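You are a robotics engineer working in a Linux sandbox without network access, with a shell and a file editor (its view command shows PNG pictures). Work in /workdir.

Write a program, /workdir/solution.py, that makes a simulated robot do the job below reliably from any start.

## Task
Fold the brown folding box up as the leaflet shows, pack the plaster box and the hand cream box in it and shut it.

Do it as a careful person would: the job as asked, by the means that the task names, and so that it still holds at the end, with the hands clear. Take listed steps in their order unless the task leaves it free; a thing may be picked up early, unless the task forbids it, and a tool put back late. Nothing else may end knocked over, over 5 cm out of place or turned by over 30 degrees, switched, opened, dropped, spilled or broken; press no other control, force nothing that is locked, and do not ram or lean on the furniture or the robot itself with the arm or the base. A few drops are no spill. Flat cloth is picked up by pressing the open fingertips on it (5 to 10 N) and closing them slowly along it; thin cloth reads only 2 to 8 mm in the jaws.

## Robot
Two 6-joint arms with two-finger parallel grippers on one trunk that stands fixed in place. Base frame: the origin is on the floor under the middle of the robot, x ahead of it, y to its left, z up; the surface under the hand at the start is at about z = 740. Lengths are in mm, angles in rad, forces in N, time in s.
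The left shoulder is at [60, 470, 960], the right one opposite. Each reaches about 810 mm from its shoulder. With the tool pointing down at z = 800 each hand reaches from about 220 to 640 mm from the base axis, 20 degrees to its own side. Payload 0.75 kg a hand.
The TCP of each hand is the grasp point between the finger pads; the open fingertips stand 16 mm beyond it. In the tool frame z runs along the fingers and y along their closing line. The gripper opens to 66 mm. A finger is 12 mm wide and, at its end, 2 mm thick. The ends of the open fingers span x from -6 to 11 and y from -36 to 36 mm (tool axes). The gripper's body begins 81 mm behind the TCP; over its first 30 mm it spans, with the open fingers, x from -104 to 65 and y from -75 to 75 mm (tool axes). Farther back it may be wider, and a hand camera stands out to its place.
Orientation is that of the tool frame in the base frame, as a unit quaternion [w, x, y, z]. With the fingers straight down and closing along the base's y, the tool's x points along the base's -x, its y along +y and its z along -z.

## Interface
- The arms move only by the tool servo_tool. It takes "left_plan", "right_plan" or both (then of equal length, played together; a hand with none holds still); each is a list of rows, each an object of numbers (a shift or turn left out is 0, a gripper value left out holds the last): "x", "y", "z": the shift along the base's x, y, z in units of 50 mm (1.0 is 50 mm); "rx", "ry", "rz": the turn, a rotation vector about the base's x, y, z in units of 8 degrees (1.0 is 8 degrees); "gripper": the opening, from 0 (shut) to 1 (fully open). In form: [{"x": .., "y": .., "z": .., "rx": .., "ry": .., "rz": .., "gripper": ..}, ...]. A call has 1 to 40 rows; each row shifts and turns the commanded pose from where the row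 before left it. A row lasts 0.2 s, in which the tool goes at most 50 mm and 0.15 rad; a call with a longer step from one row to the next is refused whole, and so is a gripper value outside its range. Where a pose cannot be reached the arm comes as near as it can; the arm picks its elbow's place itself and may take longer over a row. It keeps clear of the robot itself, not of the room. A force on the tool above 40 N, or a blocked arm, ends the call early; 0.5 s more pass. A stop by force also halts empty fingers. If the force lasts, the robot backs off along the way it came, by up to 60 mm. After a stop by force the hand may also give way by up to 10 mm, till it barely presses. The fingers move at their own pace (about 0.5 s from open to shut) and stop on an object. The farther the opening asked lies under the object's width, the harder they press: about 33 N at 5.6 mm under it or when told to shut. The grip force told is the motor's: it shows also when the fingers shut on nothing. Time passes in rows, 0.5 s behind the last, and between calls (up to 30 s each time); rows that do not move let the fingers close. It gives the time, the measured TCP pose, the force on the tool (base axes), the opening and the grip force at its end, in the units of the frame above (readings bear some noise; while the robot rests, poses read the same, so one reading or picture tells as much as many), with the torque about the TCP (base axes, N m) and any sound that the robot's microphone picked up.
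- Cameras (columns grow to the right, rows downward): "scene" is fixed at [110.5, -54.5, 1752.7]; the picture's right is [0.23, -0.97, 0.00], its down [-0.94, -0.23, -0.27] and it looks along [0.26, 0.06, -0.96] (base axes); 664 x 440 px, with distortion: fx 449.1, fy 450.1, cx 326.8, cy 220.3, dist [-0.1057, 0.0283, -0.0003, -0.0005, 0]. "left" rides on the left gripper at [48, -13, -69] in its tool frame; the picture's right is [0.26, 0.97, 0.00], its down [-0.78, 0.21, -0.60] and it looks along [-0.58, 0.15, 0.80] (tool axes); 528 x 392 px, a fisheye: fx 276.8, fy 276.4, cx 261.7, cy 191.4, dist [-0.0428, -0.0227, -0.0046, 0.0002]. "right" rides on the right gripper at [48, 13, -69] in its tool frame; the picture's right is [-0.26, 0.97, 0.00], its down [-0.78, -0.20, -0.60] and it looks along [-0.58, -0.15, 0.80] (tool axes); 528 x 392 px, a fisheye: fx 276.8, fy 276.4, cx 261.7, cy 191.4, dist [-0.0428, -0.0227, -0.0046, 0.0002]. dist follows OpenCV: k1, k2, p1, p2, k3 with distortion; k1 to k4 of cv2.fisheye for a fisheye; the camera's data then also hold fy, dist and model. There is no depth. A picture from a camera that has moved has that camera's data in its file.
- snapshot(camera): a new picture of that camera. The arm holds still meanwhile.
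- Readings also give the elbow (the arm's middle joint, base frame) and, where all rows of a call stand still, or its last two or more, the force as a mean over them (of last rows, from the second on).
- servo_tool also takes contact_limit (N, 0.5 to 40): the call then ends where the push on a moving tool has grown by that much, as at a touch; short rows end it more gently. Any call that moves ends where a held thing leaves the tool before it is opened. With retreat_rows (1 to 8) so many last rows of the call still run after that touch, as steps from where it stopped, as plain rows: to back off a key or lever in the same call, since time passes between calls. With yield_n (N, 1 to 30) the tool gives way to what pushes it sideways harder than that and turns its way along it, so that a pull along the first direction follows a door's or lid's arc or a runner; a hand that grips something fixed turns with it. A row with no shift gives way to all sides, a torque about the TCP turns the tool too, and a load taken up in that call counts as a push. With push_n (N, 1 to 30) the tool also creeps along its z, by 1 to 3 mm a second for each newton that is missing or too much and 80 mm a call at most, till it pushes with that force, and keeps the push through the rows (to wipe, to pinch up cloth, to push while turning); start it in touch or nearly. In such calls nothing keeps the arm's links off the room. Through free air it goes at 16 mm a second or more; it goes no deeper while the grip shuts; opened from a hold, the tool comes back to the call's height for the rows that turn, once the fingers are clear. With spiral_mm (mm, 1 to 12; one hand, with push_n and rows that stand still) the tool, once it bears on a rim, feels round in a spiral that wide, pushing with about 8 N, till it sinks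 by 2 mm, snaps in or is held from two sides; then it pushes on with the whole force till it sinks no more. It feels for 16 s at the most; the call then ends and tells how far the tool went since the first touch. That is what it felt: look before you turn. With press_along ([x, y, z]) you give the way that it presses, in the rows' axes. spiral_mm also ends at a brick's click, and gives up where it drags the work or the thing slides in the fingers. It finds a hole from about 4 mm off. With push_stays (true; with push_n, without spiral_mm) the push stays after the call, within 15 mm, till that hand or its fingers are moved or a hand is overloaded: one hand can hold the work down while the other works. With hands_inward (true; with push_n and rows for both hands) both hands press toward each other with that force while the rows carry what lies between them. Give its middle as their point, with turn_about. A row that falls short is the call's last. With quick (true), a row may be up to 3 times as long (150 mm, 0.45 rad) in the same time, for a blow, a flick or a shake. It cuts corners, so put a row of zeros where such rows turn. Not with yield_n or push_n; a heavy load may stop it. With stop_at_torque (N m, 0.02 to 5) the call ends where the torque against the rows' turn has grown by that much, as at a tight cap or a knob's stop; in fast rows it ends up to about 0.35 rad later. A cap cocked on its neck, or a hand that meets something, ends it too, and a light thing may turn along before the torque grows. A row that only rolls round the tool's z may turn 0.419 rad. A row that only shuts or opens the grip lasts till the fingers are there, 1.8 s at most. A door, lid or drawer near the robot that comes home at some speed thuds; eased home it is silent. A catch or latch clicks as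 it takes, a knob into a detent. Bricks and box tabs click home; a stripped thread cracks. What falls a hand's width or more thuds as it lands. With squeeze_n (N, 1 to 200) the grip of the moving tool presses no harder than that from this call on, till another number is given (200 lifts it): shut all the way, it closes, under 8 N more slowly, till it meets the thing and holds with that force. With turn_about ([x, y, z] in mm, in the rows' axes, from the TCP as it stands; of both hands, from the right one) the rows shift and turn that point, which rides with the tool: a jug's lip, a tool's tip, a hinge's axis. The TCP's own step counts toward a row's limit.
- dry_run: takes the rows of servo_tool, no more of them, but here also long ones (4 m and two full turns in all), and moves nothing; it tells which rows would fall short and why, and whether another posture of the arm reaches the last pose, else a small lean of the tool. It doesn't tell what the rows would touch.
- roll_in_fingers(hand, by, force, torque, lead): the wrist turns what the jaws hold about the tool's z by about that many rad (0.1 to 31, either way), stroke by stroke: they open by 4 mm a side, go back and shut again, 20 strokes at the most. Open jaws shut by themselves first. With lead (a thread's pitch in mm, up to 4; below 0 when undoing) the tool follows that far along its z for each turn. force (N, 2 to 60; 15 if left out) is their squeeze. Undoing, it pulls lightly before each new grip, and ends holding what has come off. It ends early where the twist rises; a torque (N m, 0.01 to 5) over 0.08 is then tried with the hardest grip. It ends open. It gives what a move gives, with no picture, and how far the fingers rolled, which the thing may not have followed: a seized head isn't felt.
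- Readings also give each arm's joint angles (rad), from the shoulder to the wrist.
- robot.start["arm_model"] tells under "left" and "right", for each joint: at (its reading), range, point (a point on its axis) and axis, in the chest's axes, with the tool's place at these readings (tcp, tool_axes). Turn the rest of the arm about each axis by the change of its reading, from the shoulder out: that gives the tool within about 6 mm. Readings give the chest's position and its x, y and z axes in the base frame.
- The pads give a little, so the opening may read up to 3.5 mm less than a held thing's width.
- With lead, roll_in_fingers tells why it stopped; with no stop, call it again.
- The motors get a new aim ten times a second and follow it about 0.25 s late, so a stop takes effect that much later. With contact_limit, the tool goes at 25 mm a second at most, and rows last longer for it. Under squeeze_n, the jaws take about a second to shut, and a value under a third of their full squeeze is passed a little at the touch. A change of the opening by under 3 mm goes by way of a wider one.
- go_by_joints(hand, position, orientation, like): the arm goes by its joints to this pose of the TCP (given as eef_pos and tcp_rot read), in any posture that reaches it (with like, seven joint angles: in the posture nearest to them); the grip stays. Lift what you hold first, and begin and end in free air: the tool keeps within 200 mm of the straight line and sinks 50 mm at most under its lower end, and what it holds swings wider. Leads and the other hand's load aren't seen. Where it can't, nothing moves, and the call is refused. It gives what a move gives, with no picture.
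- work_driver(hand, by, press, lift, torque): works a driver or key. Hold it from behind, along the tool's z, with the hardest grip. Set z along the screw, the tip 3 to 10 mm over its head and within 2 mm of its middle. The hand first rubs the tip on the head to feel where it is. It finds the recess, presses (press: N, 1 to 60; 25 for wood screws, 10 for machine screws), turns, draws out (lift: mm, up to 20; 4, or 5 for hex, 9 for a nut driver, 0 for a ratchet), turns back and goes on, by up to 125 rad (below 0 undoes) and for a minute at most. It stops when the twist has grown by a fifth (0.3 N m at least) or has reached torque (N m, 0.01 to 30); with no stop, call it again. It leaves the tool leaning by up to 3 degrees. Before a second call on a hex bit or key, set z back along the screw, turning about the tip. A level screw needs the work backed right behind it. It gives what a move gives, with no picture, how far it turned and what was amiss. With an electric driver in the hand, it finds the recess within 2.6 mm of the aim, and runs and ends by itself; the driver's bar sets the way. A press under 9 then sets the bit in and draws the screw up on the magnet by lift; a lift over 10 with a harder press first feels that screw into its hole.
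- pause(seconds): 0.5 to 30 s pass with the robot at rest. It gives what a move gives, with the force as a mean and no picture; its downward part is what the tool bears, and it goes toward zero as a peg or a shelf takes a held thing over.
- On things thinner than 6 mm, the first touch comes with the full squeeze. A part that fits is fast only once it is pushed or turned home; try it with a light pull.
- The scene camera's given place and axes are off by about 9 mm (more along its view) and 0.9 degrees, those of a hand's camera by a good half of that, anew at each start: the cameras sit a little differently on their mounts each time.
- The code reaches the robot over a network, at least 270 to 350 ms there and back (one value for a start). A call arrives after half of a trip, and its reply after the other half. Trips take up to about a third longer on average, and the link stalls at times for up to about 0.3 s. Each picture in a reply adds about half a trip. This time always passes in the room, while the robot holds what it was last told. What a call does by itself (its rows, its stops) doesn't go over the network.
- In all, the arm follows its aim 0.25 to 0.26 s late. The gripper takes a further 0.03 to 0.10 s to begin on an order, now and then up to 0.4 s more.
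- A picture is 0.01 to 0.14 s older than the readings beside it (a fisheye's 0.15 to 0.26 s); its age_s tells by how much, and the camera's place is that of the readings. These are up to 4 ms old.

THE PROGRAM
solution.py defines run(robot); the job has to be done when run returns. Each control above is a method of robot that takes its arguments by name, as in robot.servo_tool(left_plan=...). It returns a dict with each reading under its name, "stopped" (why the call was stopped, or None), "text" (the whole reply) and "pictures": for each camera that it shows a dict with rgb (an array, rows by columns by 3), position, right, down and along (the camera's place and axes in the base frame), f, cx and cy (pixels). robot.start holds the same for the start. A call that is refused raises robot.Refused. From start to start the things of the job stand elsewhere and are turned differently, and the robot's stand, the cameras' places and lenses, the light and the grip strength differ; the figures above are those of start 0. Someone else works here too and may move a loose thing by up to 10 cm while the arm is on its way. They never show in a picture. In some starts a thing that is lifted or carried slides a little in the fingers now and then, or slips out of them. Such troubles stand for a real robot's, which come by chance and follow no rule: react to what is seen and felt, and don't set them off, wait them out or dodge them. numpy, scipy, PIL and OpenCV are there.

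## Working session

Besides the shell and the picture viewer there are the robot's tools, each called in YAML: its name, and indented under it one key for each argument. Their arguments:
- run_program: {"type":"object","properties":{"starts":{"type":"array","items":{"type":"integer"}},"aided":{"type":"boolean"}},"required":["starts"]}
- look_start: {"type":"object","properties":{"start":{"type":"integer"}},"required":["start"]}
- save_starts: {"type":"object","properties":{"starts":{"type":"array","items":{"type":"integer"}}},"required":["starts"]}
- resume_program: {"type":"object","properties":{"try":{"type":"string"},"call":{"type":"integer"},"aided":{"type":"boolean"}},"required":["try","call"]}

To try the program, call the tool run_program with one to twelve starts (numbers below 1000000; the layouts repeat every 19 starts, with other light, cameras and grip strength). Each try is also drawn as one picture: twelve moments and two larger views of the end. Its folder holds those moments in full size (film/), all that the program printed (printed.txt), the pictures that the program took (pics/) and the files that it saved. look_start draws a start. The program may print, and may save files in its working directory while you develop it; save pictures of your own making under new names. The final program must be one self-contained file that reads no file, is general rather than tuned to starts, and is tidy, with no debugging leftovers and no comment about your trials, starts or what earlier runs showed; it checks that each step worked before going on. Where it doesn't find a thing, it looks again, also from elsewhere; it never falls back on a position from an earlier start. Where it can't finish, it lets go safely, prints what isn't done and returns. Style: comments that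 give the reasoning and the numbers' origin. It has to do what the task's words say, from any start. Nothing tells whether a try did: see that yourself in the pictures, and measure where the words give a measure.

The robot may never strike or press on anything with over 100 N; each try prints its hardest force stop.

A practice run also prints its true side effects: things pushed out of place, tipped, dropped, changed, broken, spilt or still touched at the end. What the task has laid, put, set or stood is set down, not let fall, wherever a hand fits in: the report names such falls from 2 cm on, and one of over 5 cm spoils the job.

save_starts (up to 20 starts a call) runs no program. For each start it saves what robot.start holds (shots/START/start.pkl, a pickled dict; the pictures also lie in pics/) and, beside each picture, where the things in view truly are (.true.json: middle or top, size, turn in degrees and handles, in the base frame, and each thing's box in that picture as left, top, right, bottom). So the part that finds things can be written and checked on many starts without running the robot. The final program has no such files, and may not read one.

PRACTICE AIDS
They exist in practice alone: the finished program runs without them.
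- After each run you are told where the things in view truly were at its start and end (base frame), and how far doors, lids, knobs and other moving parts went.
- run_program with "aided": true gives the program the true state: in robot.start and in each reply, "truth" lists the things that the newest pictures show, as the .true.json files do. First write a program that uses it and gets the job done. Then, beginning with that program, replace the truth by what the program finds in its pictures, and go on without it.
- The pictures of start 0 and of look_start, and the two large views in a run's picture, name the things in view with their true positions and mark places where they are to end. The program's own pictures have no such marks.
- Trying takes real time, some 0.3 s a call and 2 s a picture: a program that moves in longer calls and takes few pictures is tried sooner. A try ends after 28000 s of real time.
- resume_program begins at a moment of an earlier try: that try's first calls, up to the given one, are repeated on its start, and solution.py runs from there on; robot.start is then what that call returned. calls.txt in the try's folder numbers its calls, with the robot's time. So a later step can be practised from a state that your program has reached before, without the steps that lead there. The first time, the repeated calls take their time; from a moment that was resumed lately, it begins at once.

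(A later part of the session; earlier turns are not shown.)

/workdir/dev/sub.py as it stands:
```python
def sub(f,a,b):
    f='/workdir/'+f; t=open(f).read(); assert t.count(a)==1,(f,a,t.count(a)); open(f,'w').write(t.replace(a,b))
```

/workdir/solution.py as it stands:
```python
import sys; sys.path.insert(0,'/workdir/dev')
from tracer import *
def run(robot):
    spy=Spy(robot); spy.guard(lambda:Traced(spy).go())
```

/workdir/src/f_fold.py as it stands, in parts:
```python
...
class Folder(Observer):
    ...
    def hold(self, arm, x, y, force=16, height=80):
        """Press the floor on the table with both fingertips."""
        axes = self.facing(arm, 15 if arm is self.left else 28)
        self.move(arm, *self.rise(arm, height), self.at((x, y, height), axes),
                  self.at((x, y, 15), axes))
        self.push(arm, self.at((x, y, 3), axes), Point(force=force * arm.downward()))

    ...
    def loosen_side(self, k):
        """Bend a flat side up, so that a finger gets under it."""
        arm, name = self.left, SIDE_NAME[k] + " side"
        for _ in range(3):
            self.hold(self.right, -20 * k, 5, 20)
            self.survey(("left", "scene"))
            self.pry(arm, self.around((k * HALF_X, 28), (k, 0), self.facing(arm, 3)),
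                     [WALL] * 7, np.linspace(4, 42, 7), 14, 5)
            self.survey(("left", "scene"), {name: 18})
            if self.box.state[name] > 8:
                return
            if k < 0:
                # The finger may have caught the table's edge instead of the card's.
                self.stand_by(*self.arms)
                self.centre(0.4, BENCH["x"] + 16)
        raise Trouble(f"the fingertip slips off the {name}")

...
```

```bash
cd /workdir/dev; python3 - <<'E'
from sub import sub
sub('src/f_fold.py',"""            self.hold(self.right, -20 * k, 5, 20)
""","""            # Together with the bracing, this hold stays just under the robot's stop at 40 N.
            self.hold(self.right, -20 * k, 5, 20 if k > 0 else 17.5)
""")
E
cd ..; cat src/c_box.py src/d_vision.py src/e_eyes.py
```

```text
from b_arm import *
# ---------------------------------------------------------------- the things

# The blank as the hand cameras measure it. Its own axes: origin in the middle of the floor,
# X across, Y toward the lid, Z up from the table.
CARD = 3.0
HALF_X, HALF_Y = 86.5, 76.5
WALL = 53.0
EAR_Y = 73.2
LID, LID_X, WING = 143.5, 82.3, 44.7

Panel = namedtuple("Panel", "parent hinge axis outline")


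def cut_blank():
    """The panels, parents first. Each outline begins and ends on the panel's hinge."""
    def across(parent, way, half):
        outline = half + [(-x, y) for x, y in reversed(half)]
        return Panel(parent, (0, half[0][1]), (way, 0), np.array(outline))

    panels = {
        "floor": across(None, 1, [(86.5, -76.5), (86.5, 76.5)]),
        "front wall": across("floor", -1, [(87.5, -76.5), (87.5, -129.5)]),
        "wall top": across("front wall", -1, [(85, -129.5), (85, -136.5)]),
        "inner wall": across("wall top", -1, [(84.5, -136.5), (81.5, -186.5), (65, -186.5),
                                              (63, -189.5), (32, -189.5), (30, -186.5)]),
        "back wall": across("floor", 1, [(85, 76.5), (85, 129.5)]),
        "lid": across("back wall", 1, [(82.3, 129.5), (82.3, 273)]),
        "flap": across("lid", 1, [(77, 273), (65, 318)]),
    }
    for name, k in (("near", -1), ("far", 1)):
        side = [(86.5, -73.2), (139.5, -73.2), (139.5, 73.2), (86.5, 73.2)]
        ear = [(90, 73.2), (90, 132.5), (126.5, 132.5), (138, 113), (138, 73.2)]
        wing = [(82.3, 136), (94, 141), (106, 152), (118, 169), (127, 188), (127, 249), (82.3, 265)]
        panels[name + " side"] = Panel("floor", (k * 86.5, 0), (0, -k), np.array(side) * (k, 1))
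        for end, e in ((" front ear", -1), (" back ear", 1)):
            panels[name + end] = Panel(name + " side", (0, e * 73.2), (e, 0),
                                       np.array(ear) * (k, e))
        panels[name + " wing"] = Panel("lid", (k * 82.3, 0), (0, -k), np.array(wing) * (k, 1))
    return panels


PANELS = cut_blank()
HINGES = list(PANELS)[1:]
SIDE_NAME = {-1: "near", 1: "far"}
END_NAME = {-1: "front", 1: "back"}


class Thing:
    """Something made of flat slabs that stands on the table, with axes of its own.

    Points along the rims of its slabs serve to draw it into a picture and to match it there.
    """

    def __init__(self, name, slabs):
        self.name = name
        self.state = {"x": 0.0, "y": 0.0, "z": TABLE, "yaw": 0.0}
        self.rims = []
        for outline, thickness in slabs:
            rim = []
            handed = np.sign(cv2.contourArea(np.float32(outline), True))
            for a, b in zip(outline, np.roll(outline, -1, axis=0)):
                count = int(np.linalg.norm(b - a) / 7) + 1
                dx, dy = unit(b - a)
                rim += [[np.r_[a + (b - a) * i / count, 0], [0, 0, thickness / 2], [dx, dy, 0],
                         [handed * dy, -handed * dx, 0]] for i in range(count)]
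            self.rims.append(np.array(rim))
        self.ends = np.cumsum([len(rim) for rim in self.rims])[:-1]

    def axes(self):
        return rot_z(self.state["yaw"])

    def to_base(self, place):
        return np.asarray(place, float) @ self.axes().T + [self.state[key] for key in "xyz"]

    def from_base(self, place):
        return (place - self.to_base([0, 0, 0])) @ self.axes()

    def but(self, changes):
        """A copy with some of its state changed."""
        other = copy.copy(self)
        other.state = self.state | changes
        return other

    def toward(self, changes, count):
        """Copies on the straight way to a changed state."""
        return [self.but({key: self.state[key] + t * (value - self.state[key])
                          for key, value in changes.items()}) for t in np.linspace(0, 1, count)]

    def rim(self):
        """The rim points' places, half thicknesses, directions and outward normals."""
        parts = []
        for rim, (axes, shift) in zip(self.rims, self.frames().values()):
            parts.append(rim @ axes.T)
            parts[-1][:, 0] += shift
        return np.concatenate(parts).transpose(1, 0, 2)


class Box(Thing):
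    """The folding box: where it lies and how far each crease is folded."""

    def __init__(self):
        super().__init__("folding box", [(panel.outline, CARD) for panel in PANELS.values()])
        self.state |= dict.fromkeys(HINGES, 0.0)

    def frames(self):
        """For each panel the turn and shift that take its flat middle plane to the base frame."""
        frames = {"floor": (self.axes(), self.to_base([0, 0, CARD / 2]))}
        for name in HINGES:
            panel = PANELS[name]
            fold = turn(np.array([*panel.axis, 0]) * np.radians(self.state[name]))
            hinge = np.array([*panel.hinge, 0])
            axes, shift = frames[panel.parent]
            frames[name] = (axes @ fold, shift + axes @ (hinge - fold @ hinge))
        return frames


class Good(Thing):
    """A block to pack. Its x runs along its length."""

    def __init__(self, name, size):
        self.size = np.array(size, float)
        corners = np.array([(1, 1), (-1, 1), (-1, -1), (1, -1)]) / 2
        super().__init__(name, [(corners * (a, b), c)
                                for a, b, c in (np.roll(size, -i) for i in range(3))])

    def frames(self):
        middle = self.to_base([0, 0, self.size[2] / 2])
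        return {i: (np.roll(self.axes(), -i, axis=1), middle) for i in range(3)}


GOODS = {"hand cream box": (118, 34, 26), "plaster box": (88, 52, 22)}
from c_box import *
# ---------------------------------------------------------------- pictures

# Hue, the half width of its range and saturation, where the table is taken for neutral grey.
COLOURS = {"folding box": (34, 16, 0.36), "hand cream box": (-8, 20, 0.22),
           "plaster box": (-151, 12, 0.46)}
GREY = 140.0
# The part of the table that is searched, as a grid of points.
CELL = 3.0
PLAN = np.stack(np.meshgrid(np.arange(130, 780, CELL), np.arange(-640, 700, CELL), [TABLE],
                            indexing="ij"), axis=-1)[:, :, 0]


class Camera:
    """What is learnt of a camera: how it is off on its mount, and its colour cast."""

    def __init__(self, picture, arm=None):
        self.arm = arm
        self.error = np.zeros(6)
        self.gains = np.ones(3, np.float32)
        view = View(self, picture)
        colours = view.at(view.rgb, view.project(PLAN[55:155, 100:360])).reshape(-1, 3)
        red, _, blue = colours.T
        table = colours[(blue > 80) & (red < 1.1 * blue) & (red > 0.7 * blue)]
        if len(table) > 300:
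            self.gains = GREY / np.median(table, axis=0)


class View:
    """A picture and the pose of the camera that took it."""

    def __init__(self, camera, picture):
        self.camera, self.lens = camera, picture
        self.rgb = cv2.GaussianBlur(picture["rgb"].astype(np.float32), (0, 0), 0.7) * camera.gains
        self.light = self.rgb.mean(axis=2)
        self.chroma = self.rgb @ np.exp(2j * np.pi / 3 * np.arange(3)).astype(np.complex64)
        self.place = np.array(picture["position"], float)
        self.axes = np.array([picture["right"], picture["down"], picture["along"]], float).T
        if camera.arm:
            tcp, axes = camera.arm.read_pose()
            self.joints = camera.arm.read_joints()
            self.place, self.axes = (self.place - tcp) @ axes, axes.T @ self.axes
        self.paints = {}

    def pose(self):
        arm, error = self.camera.arm, self.camera.error
        place, axes = self.place + error[:3], turn(error[3:]) @ self.axes
        if arm:
            tcp, hand = arm.forward(self.joints + arm.offsets)[:2]
            return tcp + hand @ place, hand @ axes
        return place, axes

    def project(self, points):
        """Pixels for points in the base frame, by OpenCV's lens models."""
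        place, axes = self.pose()
        x, y, z = np.moveaxis((points - place) @ axes, -1, 0)
        k, radius = self.lens["dist"], np.hypot(x, y) + 1e-9
        if self.lens["model"] == "fisheye":
            t, terms = np.minimum(np.arctan2(radius, z), 1.35), (k[3], k[2], k[1], k[0], 1)
        else:
            t, terms = np.tan(np.minimum(np.arctan2(radius, z), 1.0)), (k[4], k[1], k[0], 1)
        scale = t * np.polyval(terms, t * t) / radius
        return np.stack([self.lens["cx"] + self.lens["f"] * x * scale,
                         self.lens["cy"] + self.lens["fy"] * y * scale], axis=-1)

    @staticmethod
    def at(image, pixels):
        return cv2.remap(image, pixels.astype(np.float32), None, cv2.INTER_LINEAR)

    def tint(self, name):
        """How much of a thing's colour each pixel has, and which pixels show the thing."""
        hue, width, saturation = COLOURS[name]
        chroma = self.chroma * np.exp(-1j * np.radians(hue))
        tint = np.float32(np.where(abs(np.angle(chroma, deg=True)) < width, chroma.real, 0))
        own = np.uint8(tint > saturation / 2 * (self.light + 20))
        if name in GOODS:
            # Their white labels lie within a coloured rim.
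            for rim in cv2.findContours(own, cv2.RETR_EXTERNAL, cv2.CHAIN_APPROX_SIMPLE)[0]:
                cv2.fillConvexPoly(own, cv2.convexHull(rim), 1)
        return tint, own

    def paint(self, name):
        """A thing's tint, and what each pixel says of it.

        It says 1 for the thing, -1 for something else and 0 where the black robot may hide it.
        """
        if name not in self.paints:
            tint, own = self.tint(name)
            other = np.clip((self.light - 65) / 25, 0, 1)
            if name in GOODS:
                other[self.tint("folding box")[1] > 0] = 1
            else:
                other[sum(self.tint(good)[1] for good in GOODS) > 0] = 0
            self.paints[name] = tint, np.float32(np.where(own, 1, -other))
        return self.paints[name]

    def draw(self, thing):
        """The pixels that a thing should cover."""
        middle, half = thing.rim()[:2]
        mask = np.zeros(self.light.shape, np.uint8)
        for pixels in self.project(np.array([middle - half, middle, middle + half])):
            for outline in np.split(np.int32(pixels * 8), thing.ends):
                cv2.fillPoly(mask, [outline], 1, shift=3)
        return cv2.morphologyEx(mask, cv2.MORPH_CLOSE, np.ones((5, 5), np.uint8))

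    def agreement(self, thing):
        return float((self.draw(thing) * self.paint(thing.name)[1]).sum())

    def match(self, thing, reach):
        """Seek a thing's colour edge up to so many pixels from where its outline should be.

        Gives a function for the misses in pixels, and how many points were in plain view.
        """
        middle, half, along, outward = thing.rim()
        pixels, to_face, along, outward = self.project(
            np.array([middle, middle + half, middle + along, middle + outward]))
        normal = unit((along - pixels)[:, ::-1] * (1, -1))
        normal *= np.sign(((outward - pixels) * normal).sum(axis=1, keepdims=True))
        face = np.sign(((to_face - pixels) * normal).sum(axis=1, keepdims=True))
        pixels = self.project(middle + face * half)

        def across(image, steps):
            return self.at(image, pixels[:, None] + np.asarray(steps)[..., None] * normal[:, None])

        tint, says = self.paint(thing.name)
        free = ~across(self.draw(thing), [3, 6]).any(axis=1)
        in_view = free & (abs(across(says, [-4, 4])) > 0.7).all(axis=1)
        steps = np.arange(-reach - 4, reach + 5)
        runs = np.lib.stride_tricks.sliding_window_view(across(says, steps), 9, axis=1)
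        edge = ((runs[..., :3].min(axis=2) > 0.5) & (runs[..., 7:].max(axis=2) < -0.5)
                & (runs[..., 4] > 0.3) & (runs[..., 5] <= 0.3))
        step = steps[4:-4][np.argmin(np.where(edge, abs(steps[4:-4]), 999), axis=1)] + 0.5
        # The edge lies where the tint falls: the middle of that fall gives parts of a pixel.
        fall = np.maximum(-np.diff(across(tint, step[:, None] + np.arange(-2.5, 3))), 0) + 1e-6
        step += fall @ np.arange(-2, 3) / fall.sum(axis=1)
        found = free & edge.any(axis=1)
        target, normal, face = (pixels + step[:, None] * normal)[found], normal[found], face[found]

        def misses(rim):
            return ((self.project(rim[0, found] + face * rim[1, found]) - target) * normal).sum(1)

        return misses, (in_view | found).sum()

    def search(self, thing):
        """Try a thing at all places and turns. Gives the best one's score, up to 1, and pose."""
        pixels = self.project(PLAN)
        seen = self.at(self.paint(thing.name)[1], pixels)
        # The outline is drawn where there is most of the colour, for the right perspective.
        span = int(np.ptp(thing.rim()[0], axis=0).max() / CELL)
        peak = np.unravel_index(cv2.blur(np.maximum(seen, 0), (span, span)).argmax(), seen.shape)
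        for _ in range(2):
            peak = np.clip(peak, span // 2 + 8, np.array(seen.shape) - span // 2 - 8)
            best = (-1,)
            for yaw in range(-180, 180, 4):
                guess = thing.but({"yaw": yaw})
                shift = PLAN[tuple(peak)] - guess.rim()[0].mean(axis=0)
                x, y, _ = guess.to_base([0, 0, 0]) + shift
                inside = self.at(self.draw(guess.but({"x": x, "y": y})), pixels)
                around = cv2.dilate(inside, np.ones((9, 9), np.uint8)) - inside
                left, top, width, height = cv2.boundingRect(around)
                if not width:
                    continue
                pattern = np.float32(inside / inside.sum() - around / around.sum()) / 2
                _, score, _, (column, row) = cv2.minMaxLoc(cv2.matchTemplate(
                    seen, pattern[top:top + height, left:left + width], cv2.TM_CCORR))
                if score > best[0]:
                    cells = np.array([row - top, column - left])
                    best = (score, {"x": x + cells[0] * CELL, "y": y + cells[1] * CELL,
                                    "yaw": yaw}, peak + cells)
            if best[0] < 0:
                return 0, {}
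            peak = best[2]
        return best[:2]


def fit(thing, views, unknowns, reach):
    """Adjust numbers until a thing's outline lies on its edges in all views.

    Each unknown is (container, key, standard deviation before the fit). Gives for each view how
    many points of the outline are confirmed and how many are in view, and the deviations after.
    """
    spread = np.array([deviation for _, _, deviation in unknowns])
    first = np.array([container[key] for container, key, _ in unknowns], float)

    def misses(change):
        for (container, key, _), value in zip(unknowns, first + change * spread):
            container[key] = value
        rim = thing.rim()
        return [measure(rim) for measure, _ in matches]

    change = np.zeros(len(unknowns))
    for pixels in np.geomspace(reach, 4, 4 + reach // 6).astype(int):
        matches = [view.match(thing, pixels) for view in views]
        miss = np.concatenate(misses(change))
        slopes = np.array([np.concatenate(misses(change + nudge)) - miss
                           for nudge in np.eye(len(change)) / 1000]).T * 1000
        step = np.zeros(len(change))
        for _ in range(6):
            # Far misses count little. Neighbouring points err together, hence the 4.
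            weights = 1 / (4 * ((pixels / 4) ** 2 + (miss + slopes @ step) ** 2))
            knowledge = slopes.T * weights @ slopes + np.eye(len(change))
            step = -np.linalg.solve(knowledge, slopes.T * weights @ miss + change)
        change += step
        left = misses(change)
    confirmed = np.array([(abs(miss) < 3).sum() for miss in left])
    in_view = np.array([count for _, count in matches])
    return confirmed, in_view, np.sqrt(np.diag(np.linalg.inv(knowledge))) * spread
from d_vision import *
# ---------------------------------------------------------------- keeping track of the box

# Where the box is worked on, and how far it may lie from there: both arms reach all of it.
BENCH = {"x": 383.0, "y": 73.0, "yaw": 2.0}
LEEWAY = {"x": 13.0, "y": 14.0, "yaw": 5.0}
# Poses for calibration: place (y toward the hand's own side), yaw and lean. Their wide turns
# tell the errors of the joints from those of the camera's mount.
OUTLOOKS = (((-40, 80, 200), 0, 10), ((0, 140, 150), -90, 15), ((0, 40, 70), -90, 5),
            ((0, 110, 130), 90, 50), ((-30, 120, 120), 0, 35), ((-70, 70, 60), 0, 0),
            ((90, 60, 60), 90, 20), ((-80, 40, 60), 90, 15))


class Observer(Body):
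    """The robot with its cameras, and what it has seen of the box."""

    def __init__(self, robot):
        super().__init__(robot)
        self.box = Box()
        self.cameras = {name: Camera(robot.start["pictures"][name], arm) for name, arm in
                        (("scene", None), ("left", self.left), ("right", self.right))}

    def look(self, name):
        return View(self.cameras[name], self.call("snapshot", camera=name)["pictures"][name])

    def at(self, place, axes, opening=JAW, finger=None, force=SLACK):
        """A Point from the box's axes. The place is that of the middle between the fingertips,
        or of the fingertip that lies in the direction `finger`.
        """
        side = 0 if finger is None else np.sign(np.dot(finger, axes[:, 1]))
        axes = self.box.axes() @ axes
        # The middle of a fingertip lies 3 mm along the tool's x.
        return Point(self.box.to_base(place) - axes @ [3, side * opening / 2, 0], axes, opening,
                     self.box.axes() @ force)

    @staticmethod
    def facing(arm, lean):
        """Fingers side by side across the box, leaning in from the arm's own end of it."""
        return tool(90 * arm.side, lean, -90 * arm.side)

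    def lid_is_up(self):
        return self.box.rim()[0][:, 2].max() > TABLE + 125

    def rise(self, arm, height):
        place = np.r_[arm.goal.place[:2], max(TABLE + height, arm.goal.place[2])]
        return Point(force=SLACK), Point(place)

    def park(self, *arms):
        """Out of the scene camera's sight of the table."""
        self.follow({arm: arm.path(*self.rise(arm, 200),
                                   Point(np.array([300, 440 * arm.side, TABLE + 260]), tool(0), JAW),
                                   step=45) for arm in arms})

    def stand_by(self, *arms):
        """To where each hand is out of the other's way and its camera sees the whole box."""
        paths = {}
        for arm in arms:
            if arm is self.left and self.lid_is_up():
                points = *self.rise(arm, 270), self.at((-60, 230, 270), tool(0, 10, -90))
            else:
                points = *self.rise(arm, 80), self.at((0, 115 * arm.side, 130), self.facing(arm, 45))
            paths[arm] = arm.path(*points)
        self.follow(paths)

    def overlook(self, arm, y):
        """Pictures of the whole table: from a raised hand, and from above past that hand."""
        self.move(arm, *self.rise(arm, 200),
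                  Point(np.array([270, y * arm.side, TABLE + 280]), tool(0, 15), JAW), Point(), step=45)
        return [self.look("scene"), self.look(arm.name)]

    def seek(self, thing, arm):
        """Search the table for a thing, from more places as long as it is not seen well."""
        finds = [self.look("scene").search(thing)]
        for y in (200, 20, 380):
            if max(score for score, _ in finds) < 0.72:
                finds += [view.search(thing) for view in self.overlook(arm, y)]
        score, pose = max(finds, key=lambda find: find[0])
        if score < 0.5:
            raise Trouble(f"the {thing.name} is not to be seen")
        thing.state |= pose

    def calibrate(self, count):
        """Find the errors of joints and cameras from pictures of the flat blank."""
        self.park(*self.arms)
        self.seek(self.box, self.left)
        views = [self.look("scene")]
        for arm in self.arms:
            k = arm.side
            anchor = np.array([BENCH["x"], k * max(k * self.box.state["y"], -50), TABLE])
            for place, yaw, lean in OUTLOOKS[:count]:
                self.move(arm, Point(anchor + np.multiply(place, (1, k, 1)),
                                     tool(k * yaw, lean, -90 * k)), Point())
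                views.append(self.look(arm.name))
            self.park(arm)
        # The deviations are those that the robot's description gives.
        unknowns = [(self.box.state, "x", 20), (self.box.state, "y", 20), (self.box.state, "yaw", 3)]
        for camera in self.cameras.values():
            scale = 0.6 if camera.arm else 1
            unknowns += [(camera.error, i, scale * (7 if i < 3 else 0.012)) for i in range(6)]
        unknowns += [(arm.offsets, i, 0.03) for arm in self.arms for i in range(6)]
        confirmed, in_view, _ = fit(self.box, views, unknowns, 50)
        if confirmed.sum() < 40 * len(views) or np.any(confirmed < 0.7 * in_view - 5):
            raise Trouble("the pictures of the blank do not agree; it may have been moved")

    def survey(self, cameras=("left", "right", "scene"), expected=None):
        """Measure where the box lies, and the creases for which an angle is expected."""
        expected = expected or {}
        state = self.box.state
        views = [self.look(name) for name in cameras]
        unknowns = [(state, "yaw", 4)] + [(state, key, 10) for key in ("x", "y", *expected)]
        before = dict(state)
        for guide in [None] + views[::-1]:
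            state |= before | expected
            if guide:
                state |= guide.search(self.box)[1]
            fit(self.box, views, unknowns, 20)
            for name, angle in 2 * list(expected.items()):
                # Where a panel does not show in the outline, the expected angle stands.
                state[name] = max(np.arange(state[name] % 7 - 70, 150, 7), key=lambda a: sum(
                    view.agreement(self.box.but({name: a})) for view in views) - 2 * abs(a - angle))
            confirmed, in_view, _ = fit(self.box, views, unknowns, 12)
            if confirmed.sum() > max(25, 0.6 * in_view.sum()):
                return
        state |= before
        raise Trouble("the box does not look as it should")

    def require(self, name, low, high=180):
        if not low <= self.box.state[name] <= high:
            raise Trouble(f"the {name} is at {self.box.state[name]:.0f} degrees")
```

```bash
cd /workdir; dev/build; wc -l solution.py; awk 'length>104' solution.py | head; python3 -c "import solution; print('ok')"; grep -n -i -E "open\(|pickle|import os|start [0-9]|run [0-9]|trial" solution.py; cp solution.py tmp/sol_096.py; rm -rf __pycache__
```

```text
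1582 solution.py
ok
```

run_program:
  starts: [400,401,402,403,404,405,406,407,408,409,410,411]

```text
start 400: the program ran to its end; ended at 985 s after 398 calls; force stops 0; side effects: none; picture: runs/096_start400/film.png
truly, at the start (base frame, mm): brown folding box middle [395.0, 141.0, 741.0], turned -1.0 degrees; plaster box middle [509.0, -233.0, 751.0], turned -142.0 degrees; brown folding box inside top [395.0, 143.0, 743.0], turned -1.0 degrees; hand cream box middle [315.0, -154.0, 753.0], turned -117.0 degrees; brown folding box left side middle [282.0, 143.0, 741.0], turned to -0.0 degrees (shut 90.0, open 0.0); brown folding box left front ear middle [280.0, 41.0, 741.0], turned to -0.0 degrees (shut 90.0, open 0.0); brown folding box front wall middle [393.0, 38.0, 741.0], turned to -0.0 degrees (shut 90.0, open 0.0); brown folding box wall top middle [393.0, 8.0, 741.0], turned to -0.0 degrees (shut 90.0, open 0.0); brown folding box left back ear middle [284.0, 246.0, 741.0], turned to 0.0 degrees (shut 90.0, open 0.0); brown folding box back wall middle [397.0, 245.0, 741.0], turned to -0.0 degrees (shut 90.0, open 0.0); brown folding box inner wall middle [392.0, -21.0, 741.0], turned to -0.0 degrees (shut 90.0, open 0.0); brown folding box right side middle [508.0, 140.0, 741.0], turned to -0.0 degrees (shut 90.0, open 0.0); brown folding box right front ear middle [506.0, 37.0, 741.0], turned to -0.0 degrees (shut 90.0, open 0.0); brown folding box right back ear middle [510.0, 242.0, 741.0], turned to 0.0 degrees (shut 90.0, open 0.0); brown folding box left lid wing middle [297.0, 348.0, 741.0], turned to 0.0 degrees (shut 90.0, open 0.0); brown folding box lid middle [399.0, 343.0, 741.0], turned to 0.0 degrees (shut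 90.0, open 0.0)
truly, at the end (base frame, mm): brown folding box middle [385.0, 74.0, 741.0], turned 3.0 degrees; brown folding box inside top [385.0, 76.0, 743.0], turned 3.0 degrees; orange-taped parcel middle [338.0, -478.0, 766.0], turned -87.0 degrees; yellow-taped parcel middle [338.0, -385.0, 761.0], turned -93.0 degrees; purple-taped parcel middle [338.0, -571.0, 763.0], turned -91.0 degrees; green face cloth middle [458.0, 583.0, 758.0], its own corners [[379.0, 585.0, 745.0], [461.0, 515.0, 743.0], [606.0, 630.0, 743.0], [356.0, 632.0, 743.0]], 39% lying open; red-taped parcel middle [338.0, -664.0, 765.0], turned -88.0 degrees; route basket middle [515.0, -570.0, 787.0], turned -90.0 degrees; brown folding box back wall middle [381.0, 151.0, 768.0], turned to 87.7 degrees (shut 90.0, open 0.0); green-taped parcel middle [338.0, -757.0, 768.0], turned -89.0 degrees; brown folding box lid middle [385.0, 81.0, 793.0], turned to 93.7 degrees (shut 90.0, open 0.0); brown folding box left lid wing middle [304.0, 74.0, 772.0], turned to 92.3 degrees (shut 90.0, open 0.0); brown folding box left side middle [299.0, 69.0, 768.0], turned to 89.9 degrees (shut 90.0, open 0.0)
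truly, parts that move: brown folding box left side turns from 90 (shut) to 0 (open) degrees: -0 at the start, -0 to 160.5 on the way, 89.9 at the end; brown folding box left front ear turns from 90 (shut) to 0 (open) degrees: -0 at the start, -77.1 to 148.1 on the way, 89.6 at the end; brown folding box front wall turns from 90 (shut) to 0 (open) degrees: -0 at the start, -0 to 90.5 on the way, 89.5 at the end; brown folding box wall top turns from 90 (shut) to 0 (open) degrees: -0 at the start, -0.8 to 97.3 on the way, 82.7 at the end; brown folding box left back ear turns from 90 (shut) to 0 (open) degrees: 0 at the start, -71.7 to 150.3 on the way, 89.5 at the end; brown folding box back wall turns from 90 (shut) to 0 (open) degrees: -0 at the start, -1.8 to 90.5 on the way, 87.7 at the end; brown folding box inner wall turns from 90 (shut) to 0 (open) degrees: -0 at the start, -2.2 to 109.1 on the way, 96.5 at the end; brown folding box right side turns from 90 (shut) to 0 (open) degrees: -0 at the start, -0 to 160.5 on the way, 89.9 at the end
The box is folded, packed and shut.

start 401: the program ran to its end; ended at 979 s after 390 calls; force stops 0; side effects: none; picture: runs/096_start401/film.png
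truly, at the start (base frame, mm): brown folding box middle [440.0, -8.0, 741.0], turned 11.0 degrees; plaster box middle [527.0, -322.0, 751.0], turned 170.0 degrees; brown folding box inside top [440.0, -6.0, 743.0], turned 11.0 degrees; hand cream box middle [338.0, -326.0, 753.0], turned 142.0 degrees; brown folding box left back ear middle [309.0, 70.0, 741.0], turned to 0.0 degrees (shut 90.0, open 0.0); brown folding box left side middle [329.0, -30.0, 741.0], turned to -0.0 degrees (shut 90.0, open 0.0); yellow-taped parcel middle [338.0, -535.0, 761.0], turned -93.0 degrees; brown folding box back wall middle [420.0, 94.0, 741.0], turned to -0.0 degrees (shut 90.0, open 0.0); brown folding box inner wall middle [473.0, -167.0, 741.0], turned to -0.0 degrees (shut 90.0, open 0.0); brown folding box left lid wing middle [299.0, 172.0, 741.0], turned to 0.0 degrees (shut 90.0, open 0.0); brown folding box wall top middle [467.0, -138.0, 741.0], turned to -0.0 degrees (shut 90.0, open 0.0); brown folding box lid middle [400.0, 190.0, 741.0], turned to 0.0 degrees (shut 90.0, open 0.0); brown folding box left front ear middle [350.0, -131.0, 741.0], turned to -0.0 degrees (shut 90.0, open 0.0); brown folding box front wall middle [461.0, -109.0, 741.0], turned to -0.0 degrees (shut 90.0, open 0.0); brown folding box right back ear middle [531.0, 115.0, 741.0], turned to 0.0 degrees (shut 90.0, open 0.0); brown folding box right side middle [551.0, 15.0, 741.0], turned to -0.0 degrees (shut 90.0, open 0.0)
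truly, at the end (base frame, mm): brown folding box middle [399.0, 72.0, 741.0], turned 3.0 degrees; brown folding box inside top [399.0, 73.0, 743.0], turned 3.0 degrees; yellow-taped parcel middle [338.0, -535.0, 761.0], turned -93.0 degrees; green face cloth middle [458.0, 440.0, 758.0], its own corners [[377.0, 447.0, 745.0], [476.0, 349.0, 743.0], [608.0, 484.0, 743.0], [352.0, 499.0, 744.0]], 40% lying open; orange-taped parcel middle [338.0, -628.0, 766.0], turned -87.0 degrees; purple-taped parcel middle [338.0, -721.0, 763.0], turned -91.0 degrees; brown folding box back wall middle [395.0, 149.0, 768.0], turned to 87.8 degrees (shut 90.0, open 0.0); brown folding box lid middle [399.0, 79.0, 792.0], turned to 94.3 degrees (shut 90.0, open 0.0); route basket middle [515.0, -720.0, 787.0], turned -90.0 degrees; brown folding box left lid wing middle [318.0, 72.0, 772.0], turned to 92.5 degrees (shut 90.0, open 0.0); brown folding box left side middle [313.0, 67.0, 768.0], turned to 89.9 degrees (shut 90.0, open 0.0)
truly, parts that move: brown folding box left back ear turns from 90 (shut) to 0 (open) degrees: 0 at the start, -69 to 157.4 on the way, 89.5 at the end; brown folding box left side turns from 90 (shut) to 0 (open) degrees: -0 at the start, -0 to 160 on the way, 89.9 at the end; brown folding box back wall turns from 90 (shut) to 0 (open) degrees: -0 at the start, -4.4 to 90.5 on the way, 87.8 at the end; brown folding box inner wall turns from 90 (shut) to 0 (open) degrees: -0 at the start, -0.7 to 109.2 on the way, 84.4 at the end; brown folding box left lid wing turns from 90 (shut) to 0 (open) degrees: 0 at the start, -0.4 to 156.3 on the way, 92.5 at the end; brown folding box wall top turns from 90 (shut) to 0 (open) degrees: -0 at the start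, -0.4 to 98 on the way, 94.8 at the end; brown folding box lid turns from 90 (shut) to 0 (open) degrees: 0 at the start, -2.8 to 94.3 on the way, 94.3 at the end; brown folding box left front ear turns from 90 (shut) to 0 (open) degrees: -0 at the start, -75.4 to 151.2 on the way, 89.6 at the end
The box is folded, packed and shut.

start 402: the program ran to its end; ended at 961 s after 392 calls; force stops 0; side effects: none; picture: runs/096_start402/film.png
truly, at the start (base frame, mm): brown folding box middle [420.0, 142.0, 741.0], turned -2.0 degrees; plaster box middle [514.0, -264.0, 751.0], turned -161.0 degrees; brown folding box inside top [420.0, 143.0, 743.0], turned -2.0 degrees; hand cream box middle [370.0, -257.0, 753.0], turned 52.0 degrees; brown folding box left front ear middle [304.0, 42.0, 741.0], turned to -0.0 degrees (shut 90.0, open 0.0); brown folding box left side middle [307.0, 145.0, 741.0], turned to -0.0 degrees (shut 90.0, open 0.0); yellow-taped parcel middle [338.0, -385.0, 761.0], turned -93.0 degrees; brown folding box inner wall middle [416.0, -21.0, 741.0], turned to -0.0 degrees (shut 90.0, open 0.0); brown folding box front wall middle [417.0, 38.0, 741.0], turned to -0.0 degrees (shut 90.0, open 0.0); brown folding box wall top middle [416.0, 9.0, 741.0], turned to -0.0 degrees (shut 90.0, open 0.0); brown folding box left back ear middle [310.0, 247.0, 741.0], turned to 0.0 degrees (shut 90.0, open 0.0); brown folding box back wall middle [423.0, 245.0, 741.0], turned to -0.0 degrees (shut 90.0, open 0.0); brown folding box right front ear middle [530.0, 36.0, 741.0], turned to -0.0 degrees (shut 90.0, open 0.0); brown folding box right side middle [533.0, 138.0, 741.0], turned to -0.0 degrees (shut 90.0, open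 0.0); orange-taped parcel middle [338.0, -478.0, 766.0], turned -87.0 degrees; brown folding box right back ear middle [536.0, 241.0, 741.0], turned to 0.0 degrees (shut 90.0, open 0.0)
truly, at the end (base frame, mm): brown folding box middle [383.0, 81.0, 741.0], turned 0.0 degrees; brown folding box inside top [383.0, 82.0, 743.0], turned 0.0 degrees; orange-taped parcel middle [338.0, -478.0, 766.0], turned -87.0 degrees; yellow-taped parcel middle [338.0, -385.0, 761.0], turned -93.0 degrees; purple-taped parcel middle [338.0, -571.0, 763.0], turned -91.0 degrees; green face cloth middle [458.0, 583.0, 758.0], its own corners [[379.0, 585.0, 745.0], [461.0, 515.0, 743.0], [606.0, 630.0, 743.0], [356.0, 632.0, 743.0]], 39% lying open; red-taped parcel middle [338.0, -664.0, 765.0], turned -88.0 degrees; route basket middle [515.0, -570.0, 787.0], turned -90.0 degrees; brown folding box back wall middle [383.0, 158.0, 768.0], turned to 87.8 degrees (shut 90.0, open 0.0); green-taped parcel middle [338.0, -757.0, 768.0], turned -89.0 degrees; brown folding box lid middle [383.0, 88.0, 792.0], turned to 94.3 degrees (shut 90.0, open 0.0); brown folding box left side middle [297.0, 80.0, 768.0], turned to 90.1 degrees (shut 90.0, open 0.0)
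truly, parts that move: brown folding box left front ear turns from 90 (shut) to 0 (open) degrees: -0 at the start, -77.8 to 150.3 on the way, 89.6 at the end; brown folding box left side turns from 90 (shut) to 0 (open) degrees: -0 at the start, -0 to 160.7 on the way, 90.1 at the end; brown folding box inner wall turns from 90 (shut) to 0 (open) degrees: -0 at the start, -0.5 to 108.5 on the way, 95.8 at the end; brown folding box front wall turns from 90 (shut) to 0 (open) degrees: -0 at the start, -0 to 90.5 on the way, 89.5 at the end; brown folding box wall top turns from 90 (shut) to 0 (open) degrees: -0 at the start, -0.2 to 97.7 on the way, 83.4 at the end; brown folding box left back ear turns from 90 (shut) to 0 (open) degrees: 0 at the start, -71.3 to 152.3 on the way, 89.5 at the end; brown folding box back wall turns from 90 (shut) to 0 (open) degrees: -0 at the start, -1.6 to 90.5 on the way, 87.8 at the end; brown folding box right front ear turns from 90 (shut) to 0 (open) degrees: -0 at the start, -76.6 to 150.1 on the way, 89.6 at the end
The box is folded, packed and shut.

start 403: the program ran to its end; ended at 995 s after 417 calls; force stops 0; side effects: none; picture: runs/096_start403/film.png
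truly, at the start (base frame, mm): brown folding box middle [434.0, 161.0, 741.0], turned 12.0 degrees; plaster box middle [495.0, -186.0, 751.0], turned 42.0 degrees; brown folding box inside top [434.0, 163.0, 743.0], turned 12.0 degrees; hand cream box middle [325.0, -140.0, 753.0], turned -122.0 degrees; brown folding box back wall middle [412.0, 262.0, 741.0], turned to -0.0 degrees (shut 90.0, open 0.0); brown folding box left back ear middle [302.0, 237.0, 741.0], turned to 0.0 degrees (shut 90.0, open 0.0); brown folding box left side middle [323.0, 137.0, 741.0], turned to -0.0 degrees (shut 90.0, open 0.0); brown folding box lid middle [391.0, 358.0, 741.0], turned to 0.0 degrees (shut 90.0, open 0.0); brown folding box right back ear middle [523.0, 285.0, 741.0], turned to 0.0 degrees (shut 90.0, open 0.0); brown folding box right side middle [545.0, 185.0, 741.0], turned to -0.0 degrees (shut 90.0, open 0.0); brown folding box front wall middle [456.0, 60.0, 741.0], turned to -0.0 degrees (shut 90.0, open 0.0); brown folding box left lid wing middle [291.0, 339.0, 741.0], turned to 0.0 degrees (shut 90.0, open 0.0); brown folding box left front ear middle [345.0, 37.0, 741.0], turned to -0.0 degrees (shut 90.0, open 0.0); brown folding box wall top middle [462.0, 31.0, 741.0], turned to -0.0 degrees (shut 90.0, open 0.0); brown folding box right lid wing middle [490.0, 383.0, 741.0], turned to 0.0 degrees (shut 90.0, open 0.0); brown folding box right front ear middle [566.0, 85.0, 741.0], turned to -0.0 degrees (shut 90.0, open 0.0)
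truly, at the end (base frame, mm): brown folding box middle [378.0, 68.0, 741.0], turned 1.0 degrees; brown folding box inside top [378.0, 69.0, 743.0], turned 1.0 degrees; orange-taped parcel middle [338.0, -428.0, 766.0], turned -87.0 degrees; purple-taped parcel middle [338.0, -521.0, 763.0], turned -91.0 degrees; yellow-taped parcel middle [338.0, -335.0, 761.0], turned -93.0 degrees; red-taped parcel middle [338.0, -614.0, 765.0], turned -88.0 degrees; route basket middle [515.0, -520.0, 787.0], turned -90.0 degrees; green face cloth middle [458.0, 633.0, 758.0], its own corners [[379.0, 635.0, 745.0], [461.0, 565.0, 743.0], [606.0, 680.0, 743.0], [356.0, 682.0, 743.0]], 39% lying open; green-taped parcel middle [338.0, -707.0, 768.0], turned -89.0 degrees; brown folding box back wall middle [376.0, 145.0, 768.0], turned to 87.7 degrees (shut 90.0, open 0.0); brown folding box lid middle [378.0, 75.0, 792.0], turned to 94.2 degrees (shut 90.0, open 0.0); brown folding box left lid wing middle [296.0, 70.0, 772.0], turned to 92.4 degrees (shut 90.0, open 0.0)
truly, parts that move: brown folding box back wall turns from 90 (shut) to 0 (open) degrees: -0 at the start, -1.6 to 90.5 on the way, 87.7 at the end; brown folding box left back ear turns from 90 (shut) to 0 (open) degrees: 0 at the start, -70.1 to 151.7 on the way, 89.5 at the end; brown folding box left side turns from 90 (shut) to 0 (open) degrees: -0 at the start, -0 to 160.4 on the way, 90 at the end; brown folding box lid turns from 90 (shut) to 0 (open) degrees: 0 at the start, -0.5 to 94.2 on the way, 94.2 at the end; brown folding box right back ear turns from 90 (shut) to 0 (open) degrees: 0 at the start, -72.7 to 151.8 on the way, 89.5 at the end; brown folding box right side turns from 90 (shut)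 to 0 (open) degrees: -0 at the start, -0 to 160.4 on the way, 90.1 at the end; brown folding box front wall turns from 90 (shut) to 0 (open) degrees: -0 at the start, -0 to 90.5 on the way, 89.5 at the end; brown folding box left lid wing turns from 90 (shut) to 0 (open) degrees: 0 at the start, 0 to 155.6 on the way, 92.4 at the end
The box is folded, packed and shut.

start 404: the program ran to its end; ended at 980 s after 415 calls; force stops 0; side effects: none; picture: runs/096_start404/film.png
truly, at the start (base frame, mm): brown folding box middle [391.0, 131.0, 741.0], turned 18.0 degrees; plaster box middle [535.0, -159.0, 751.0], turned 93.0 degrees; brown folding box inside top [390.0, 133.0, 743.0], turned 18.0 degrees; hand cream box middle [371.0, -178.0, 753.0], turned 66.0 degrees; brown folding box left front ear middle [314.0, -1.0, 741.0], turned to -0.0 degrees (shut 90.0, open 0.0); brown folding box inner wall middle [440.0, -23.0, 741.0], turned to -0.0 degrees (shut 90.0, open 0.0); brown folding box left side middle [283.0, 97.0, 741.0], turned to -0.0 degrees (shut 90.0, open 0.0); brown folding box wall top middle [431.0, 5.0, 741.0], turned to -0.0 degrees (shut 90.0, open 0.0); brown folding box front wall middle [422.0, 33.0, 741.0], turned to -0.0 degrees (shut 90.0, open 0.0); brown folding box left back ear middle [252.0, 195.0, 741.0], turned to 0.0 degrees (shut 90.0, open 0.0); yellow-taped parcel middle [338.0, -335.0, 761.0], turned -93.0 degrees; brown folding box back wall middle [359.0, 230.0, 741.0], turned to -0.0 degrees (shut 90.0, open 0.0); brown folding box left lid wing middle [231.0, 295.0, 741.0], turned to 0.0 degrees (shut 90.0, open 0.0); brown folding box right front ear middle [530.0, 68.0, 741.0],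 turned to -0.0 degrees (shut 90.0, open 0.0); brown folding box lid middle [330.0, 323.0, 741.0], turned to 0.0 degrees (shut 90.0, open 0.0); brown folding box right side middle [499.0, 166.0, 741.0], turned to -0.0 degrees (shut 90.0, open 0.0)
truly, at the end (base frame, mm): brown folding box middle [389.0, 72.0, 741.0], turned 0.0 degrees; brown folding box inside top [389.0, 74.0, 743.0], turned 0.0 degrees; orange-taped parcel middle [338.0, -428.0, 766.0], turned -87.0 degrees; purple-taped parcel middle [338.0, -521.0, 763.0], turned -91.0 degrees; yellow-taped parcel middle [338.0, -335.0, 761.0], turned -93.0 degrees; red-taped parcel middle [338.0, -614.0, 765.0], turned -88.0 degrees; route basket middle [515.0, -520.0, 787.0], turned -90.0 degrees; green face cloth middle [458.0, 633.0, 758.0], its own corners [[379.0, 635.0, 745.0], [461.0, 565.0, 743.0], [606.0, 680.0, 743.0], [356.0, 682.0, 743.0]], 39% lying open; green-taped parcel middle [338.0, -707.0, 768.0], turned -89.0 degrees; brown folding box back wall middle [389.0, 150.0, 768.0], turned to 87.8 degrees (shut 90.0, open 0.0); brown folding box lid middle [389.0, 79.0, 792.0], turned to 94.5 degrees (shut 90.0, open 0.0); brown folding box left lid wing middle [307.0, 77.0, 771.0], turned to 91.8 degrees (shut 90.0, open 0.0); brown folding box left side middle [302.0, 72.0, 768.0], turned to 90.1 degrees (shut 90.0, open 0.0)
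truly, parts that move: brown folding box left front ear turns from 90 (shut) to 0 (open) degrees: -0 at the start, -78.2 to 148.7 on the way, 89.6 at the end; brown folding box inner wall turns from 90 (shut) to 0 (open) degrees: -0 at the start, -2.8 to 109.1 on the way, 93 at the end; brown folding box left side turns from 90 (shut) to 0 (open) degrees: -0 at the start, -0 to 160.9 on the way, 90.1 at the end; brown folding box wall top turns from 90 (shut) to 0 (open) degrees: -0 at the start, -0.1 to 97.5 on the way, 86.2 at the end; brown folding box front wall turns from 90 (shut) to 0 (open) degrees: -0 at the start, -0 to 90.5 on the way, 89.5 at the end; brown folding box left back ear turns from 90 (shut) to 0 (open) degrees: 0 at the start, -73.2 to 150.1 on the way, 89.5 at the end; brown folding box back wall turns from 90 (shut) to 0 (open) degrees: -0 at the start, -1.5 to 90.5 on the way, 87.8 at the end; brown folding box left lid wing turns from 90 (shut) to 0 (open) degrees: 0 at the start, 0 to 154.6 on the way, 91.8 at the end
The box is folded, packed and shut.

start 405: the program ran to its end; ended at 1077 s after 427 calls; force stops 0; side effects: none; picture: runs/096_start405/film.png
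truly, at the start (base frame, mm): brown folding box middle [412.0, 75.0, 741.0], turned 28.0 degrees; plaster box middle [567.0, -120.0, 751.0], turned -144.0 degrees; brown folding box inside top [412.0, 77.0, 743.0], turned 28.0 degrees; hand cream box middle [478.0, -262.0, 753.0], turned 107.0 degrees; brown folding box back wall middle [364.0, 167.0, 741.0], turned to -0.0 degrees (shut 90.0, open 0.0); brown folding box left back ear middle [265.0, 113.0, 741.0], turned to 0.0 degrees (shut 90.0, open 0.0); brown folding box lid middle [319.0, 253.0, 741.0], turned to -0.0 degrees (shut 90.0, open 0.0); brown folding box left lid wing middle [227.0, 209.0, 741.0], turned to 0.0 degrees (shut 90.0, open 0.0); brown folding box left side middle [312.0, 23.0, 741.0], turned to -0.0 degrees (shut 90.0, open 0.0); yellow-taped parcel middle [338.0, -385.0, 761.0], turned -93.0 degrees; brown folding box right back ear middle [465.0, 219.0, 741.0], turned to 0.0 degrees (shut 90.0, open 0.0); brown folding box right lid wing middle [408.0, 304.0, 741.0], turned to 0.0 degrees (shut 90.0, open 0.0); brown folding box left front ear middle [360.0, -68.0, 741.0], turned to -0.0 degrees (shut 90.0, open 0.0); brown folding box right side middle [513.0, 128.0, 741.0], turned to -0.0 degrees (shut 90.0, open 0.0); brown folding box lid flap middle [275.0, 336.0, 741.0], turned to 0.0 degrees (shut 90.0, open 0.0); brown folding box inner wall middle [488.0, -68.0, 741.0], turned to -0.0 degrees (shut 90.0, open 0.0)
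truly, at the end (base frame, mm): brown folding box middle [396.0, 79.0, 741.0], turned 2.0 degrees; brown folding box inside top [395.0, 81.0, 743.0], turned 2.0 degrees; orange-taped parcel middle [338.0, -478.0, 766.0], turned -87.0 degrees; yellow-taped parcel middle [338.0, -385.0, 761.0], turned -93.0 degrees; purple-taped parcel middle [338.0, -571.0, 763.0], turned -91.0 degrees; green face cloth middle [458.0, 583.0, 758.0], its own corners [[379.0, 585.0, 745.0], [461.0, 515.0, 743.0], [606.0, 630.0, 743.0], [356.0, 632.0, 743.0]], 39% lying open; red-taped parcel middle [338.0, -664.0, 765.0], turned -88.0 degrees; route basket middle [515.0, -570.0, 787.0], turned -90.0 degrees; brown folding box back wall middle [393.0, 157.0, 768.0], turned to 87.7 degrees (shut 90.0, open 0.0); green-taped parcel middle [338.0, -757.0, 768.0], turned -89.0 degrees; brown folding box lid middle [395.0, 86.0, 792.0], turned to 94.4 degrees (shut 90.0, open 0.0); brown folding box left lid wing middle [313.0, 81.0, 771.0], turned to 88.1 degrees (shut 90.0, open 0.0); brown folding box left side middle [309.0, 76.0, 768.0], turned to 90.1 degrees (shut 90.0, open 0.0)
truly, parts that move: brown folding box back wall turns from 90 (shut) to 0 (open) degrees: -0 at the start, -1.7 to 90.5 on the way, 87.7 at the end; brown folding box left back ear turns from 90 (shut) to 0 (open) degrees: 0 at the start, -70.9 to 149.7 on the way, 89.5 at the end; brown folding box lid turns from 90 (shut) to 0 (open) degrees: -0 at the start, -0.7 to 94.4 on the way, 94.4 at the end; brown folding box left lid wing turns from 90 (shut) to 0 (open) degrees: 0 at the start, -0.2 to 145.5 on the way, 88.1 at the end; brown folding box left side turns from 90 (shut) to 0 (open) degrees: -0 at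 the start, -0 to 160.6 on the way, 90.1 at the end; brown folding box right back ear turns from 90 (shut) to 0 (open) degrees: 0 at the start, -72.6 to 149.9 on the way, 89.5 at the end; brown folding box right lid wing turns from 90 (shut) to 0 (open) degrees: 0 at the start, 0 to 156.6 on the way, 92.8 at the end; brown folding box left front ear turns from 90 (shut) to 0 (open) degrees: -0 at the start, -77.2 to 151.2 on the way, 89.6 at the end
The box is folded, packed and shut.

start 406: the program ran to its end; ended at 1025 s after 408 calls; force stops 0; side effects: none; picture: runs/096_start406/film.png
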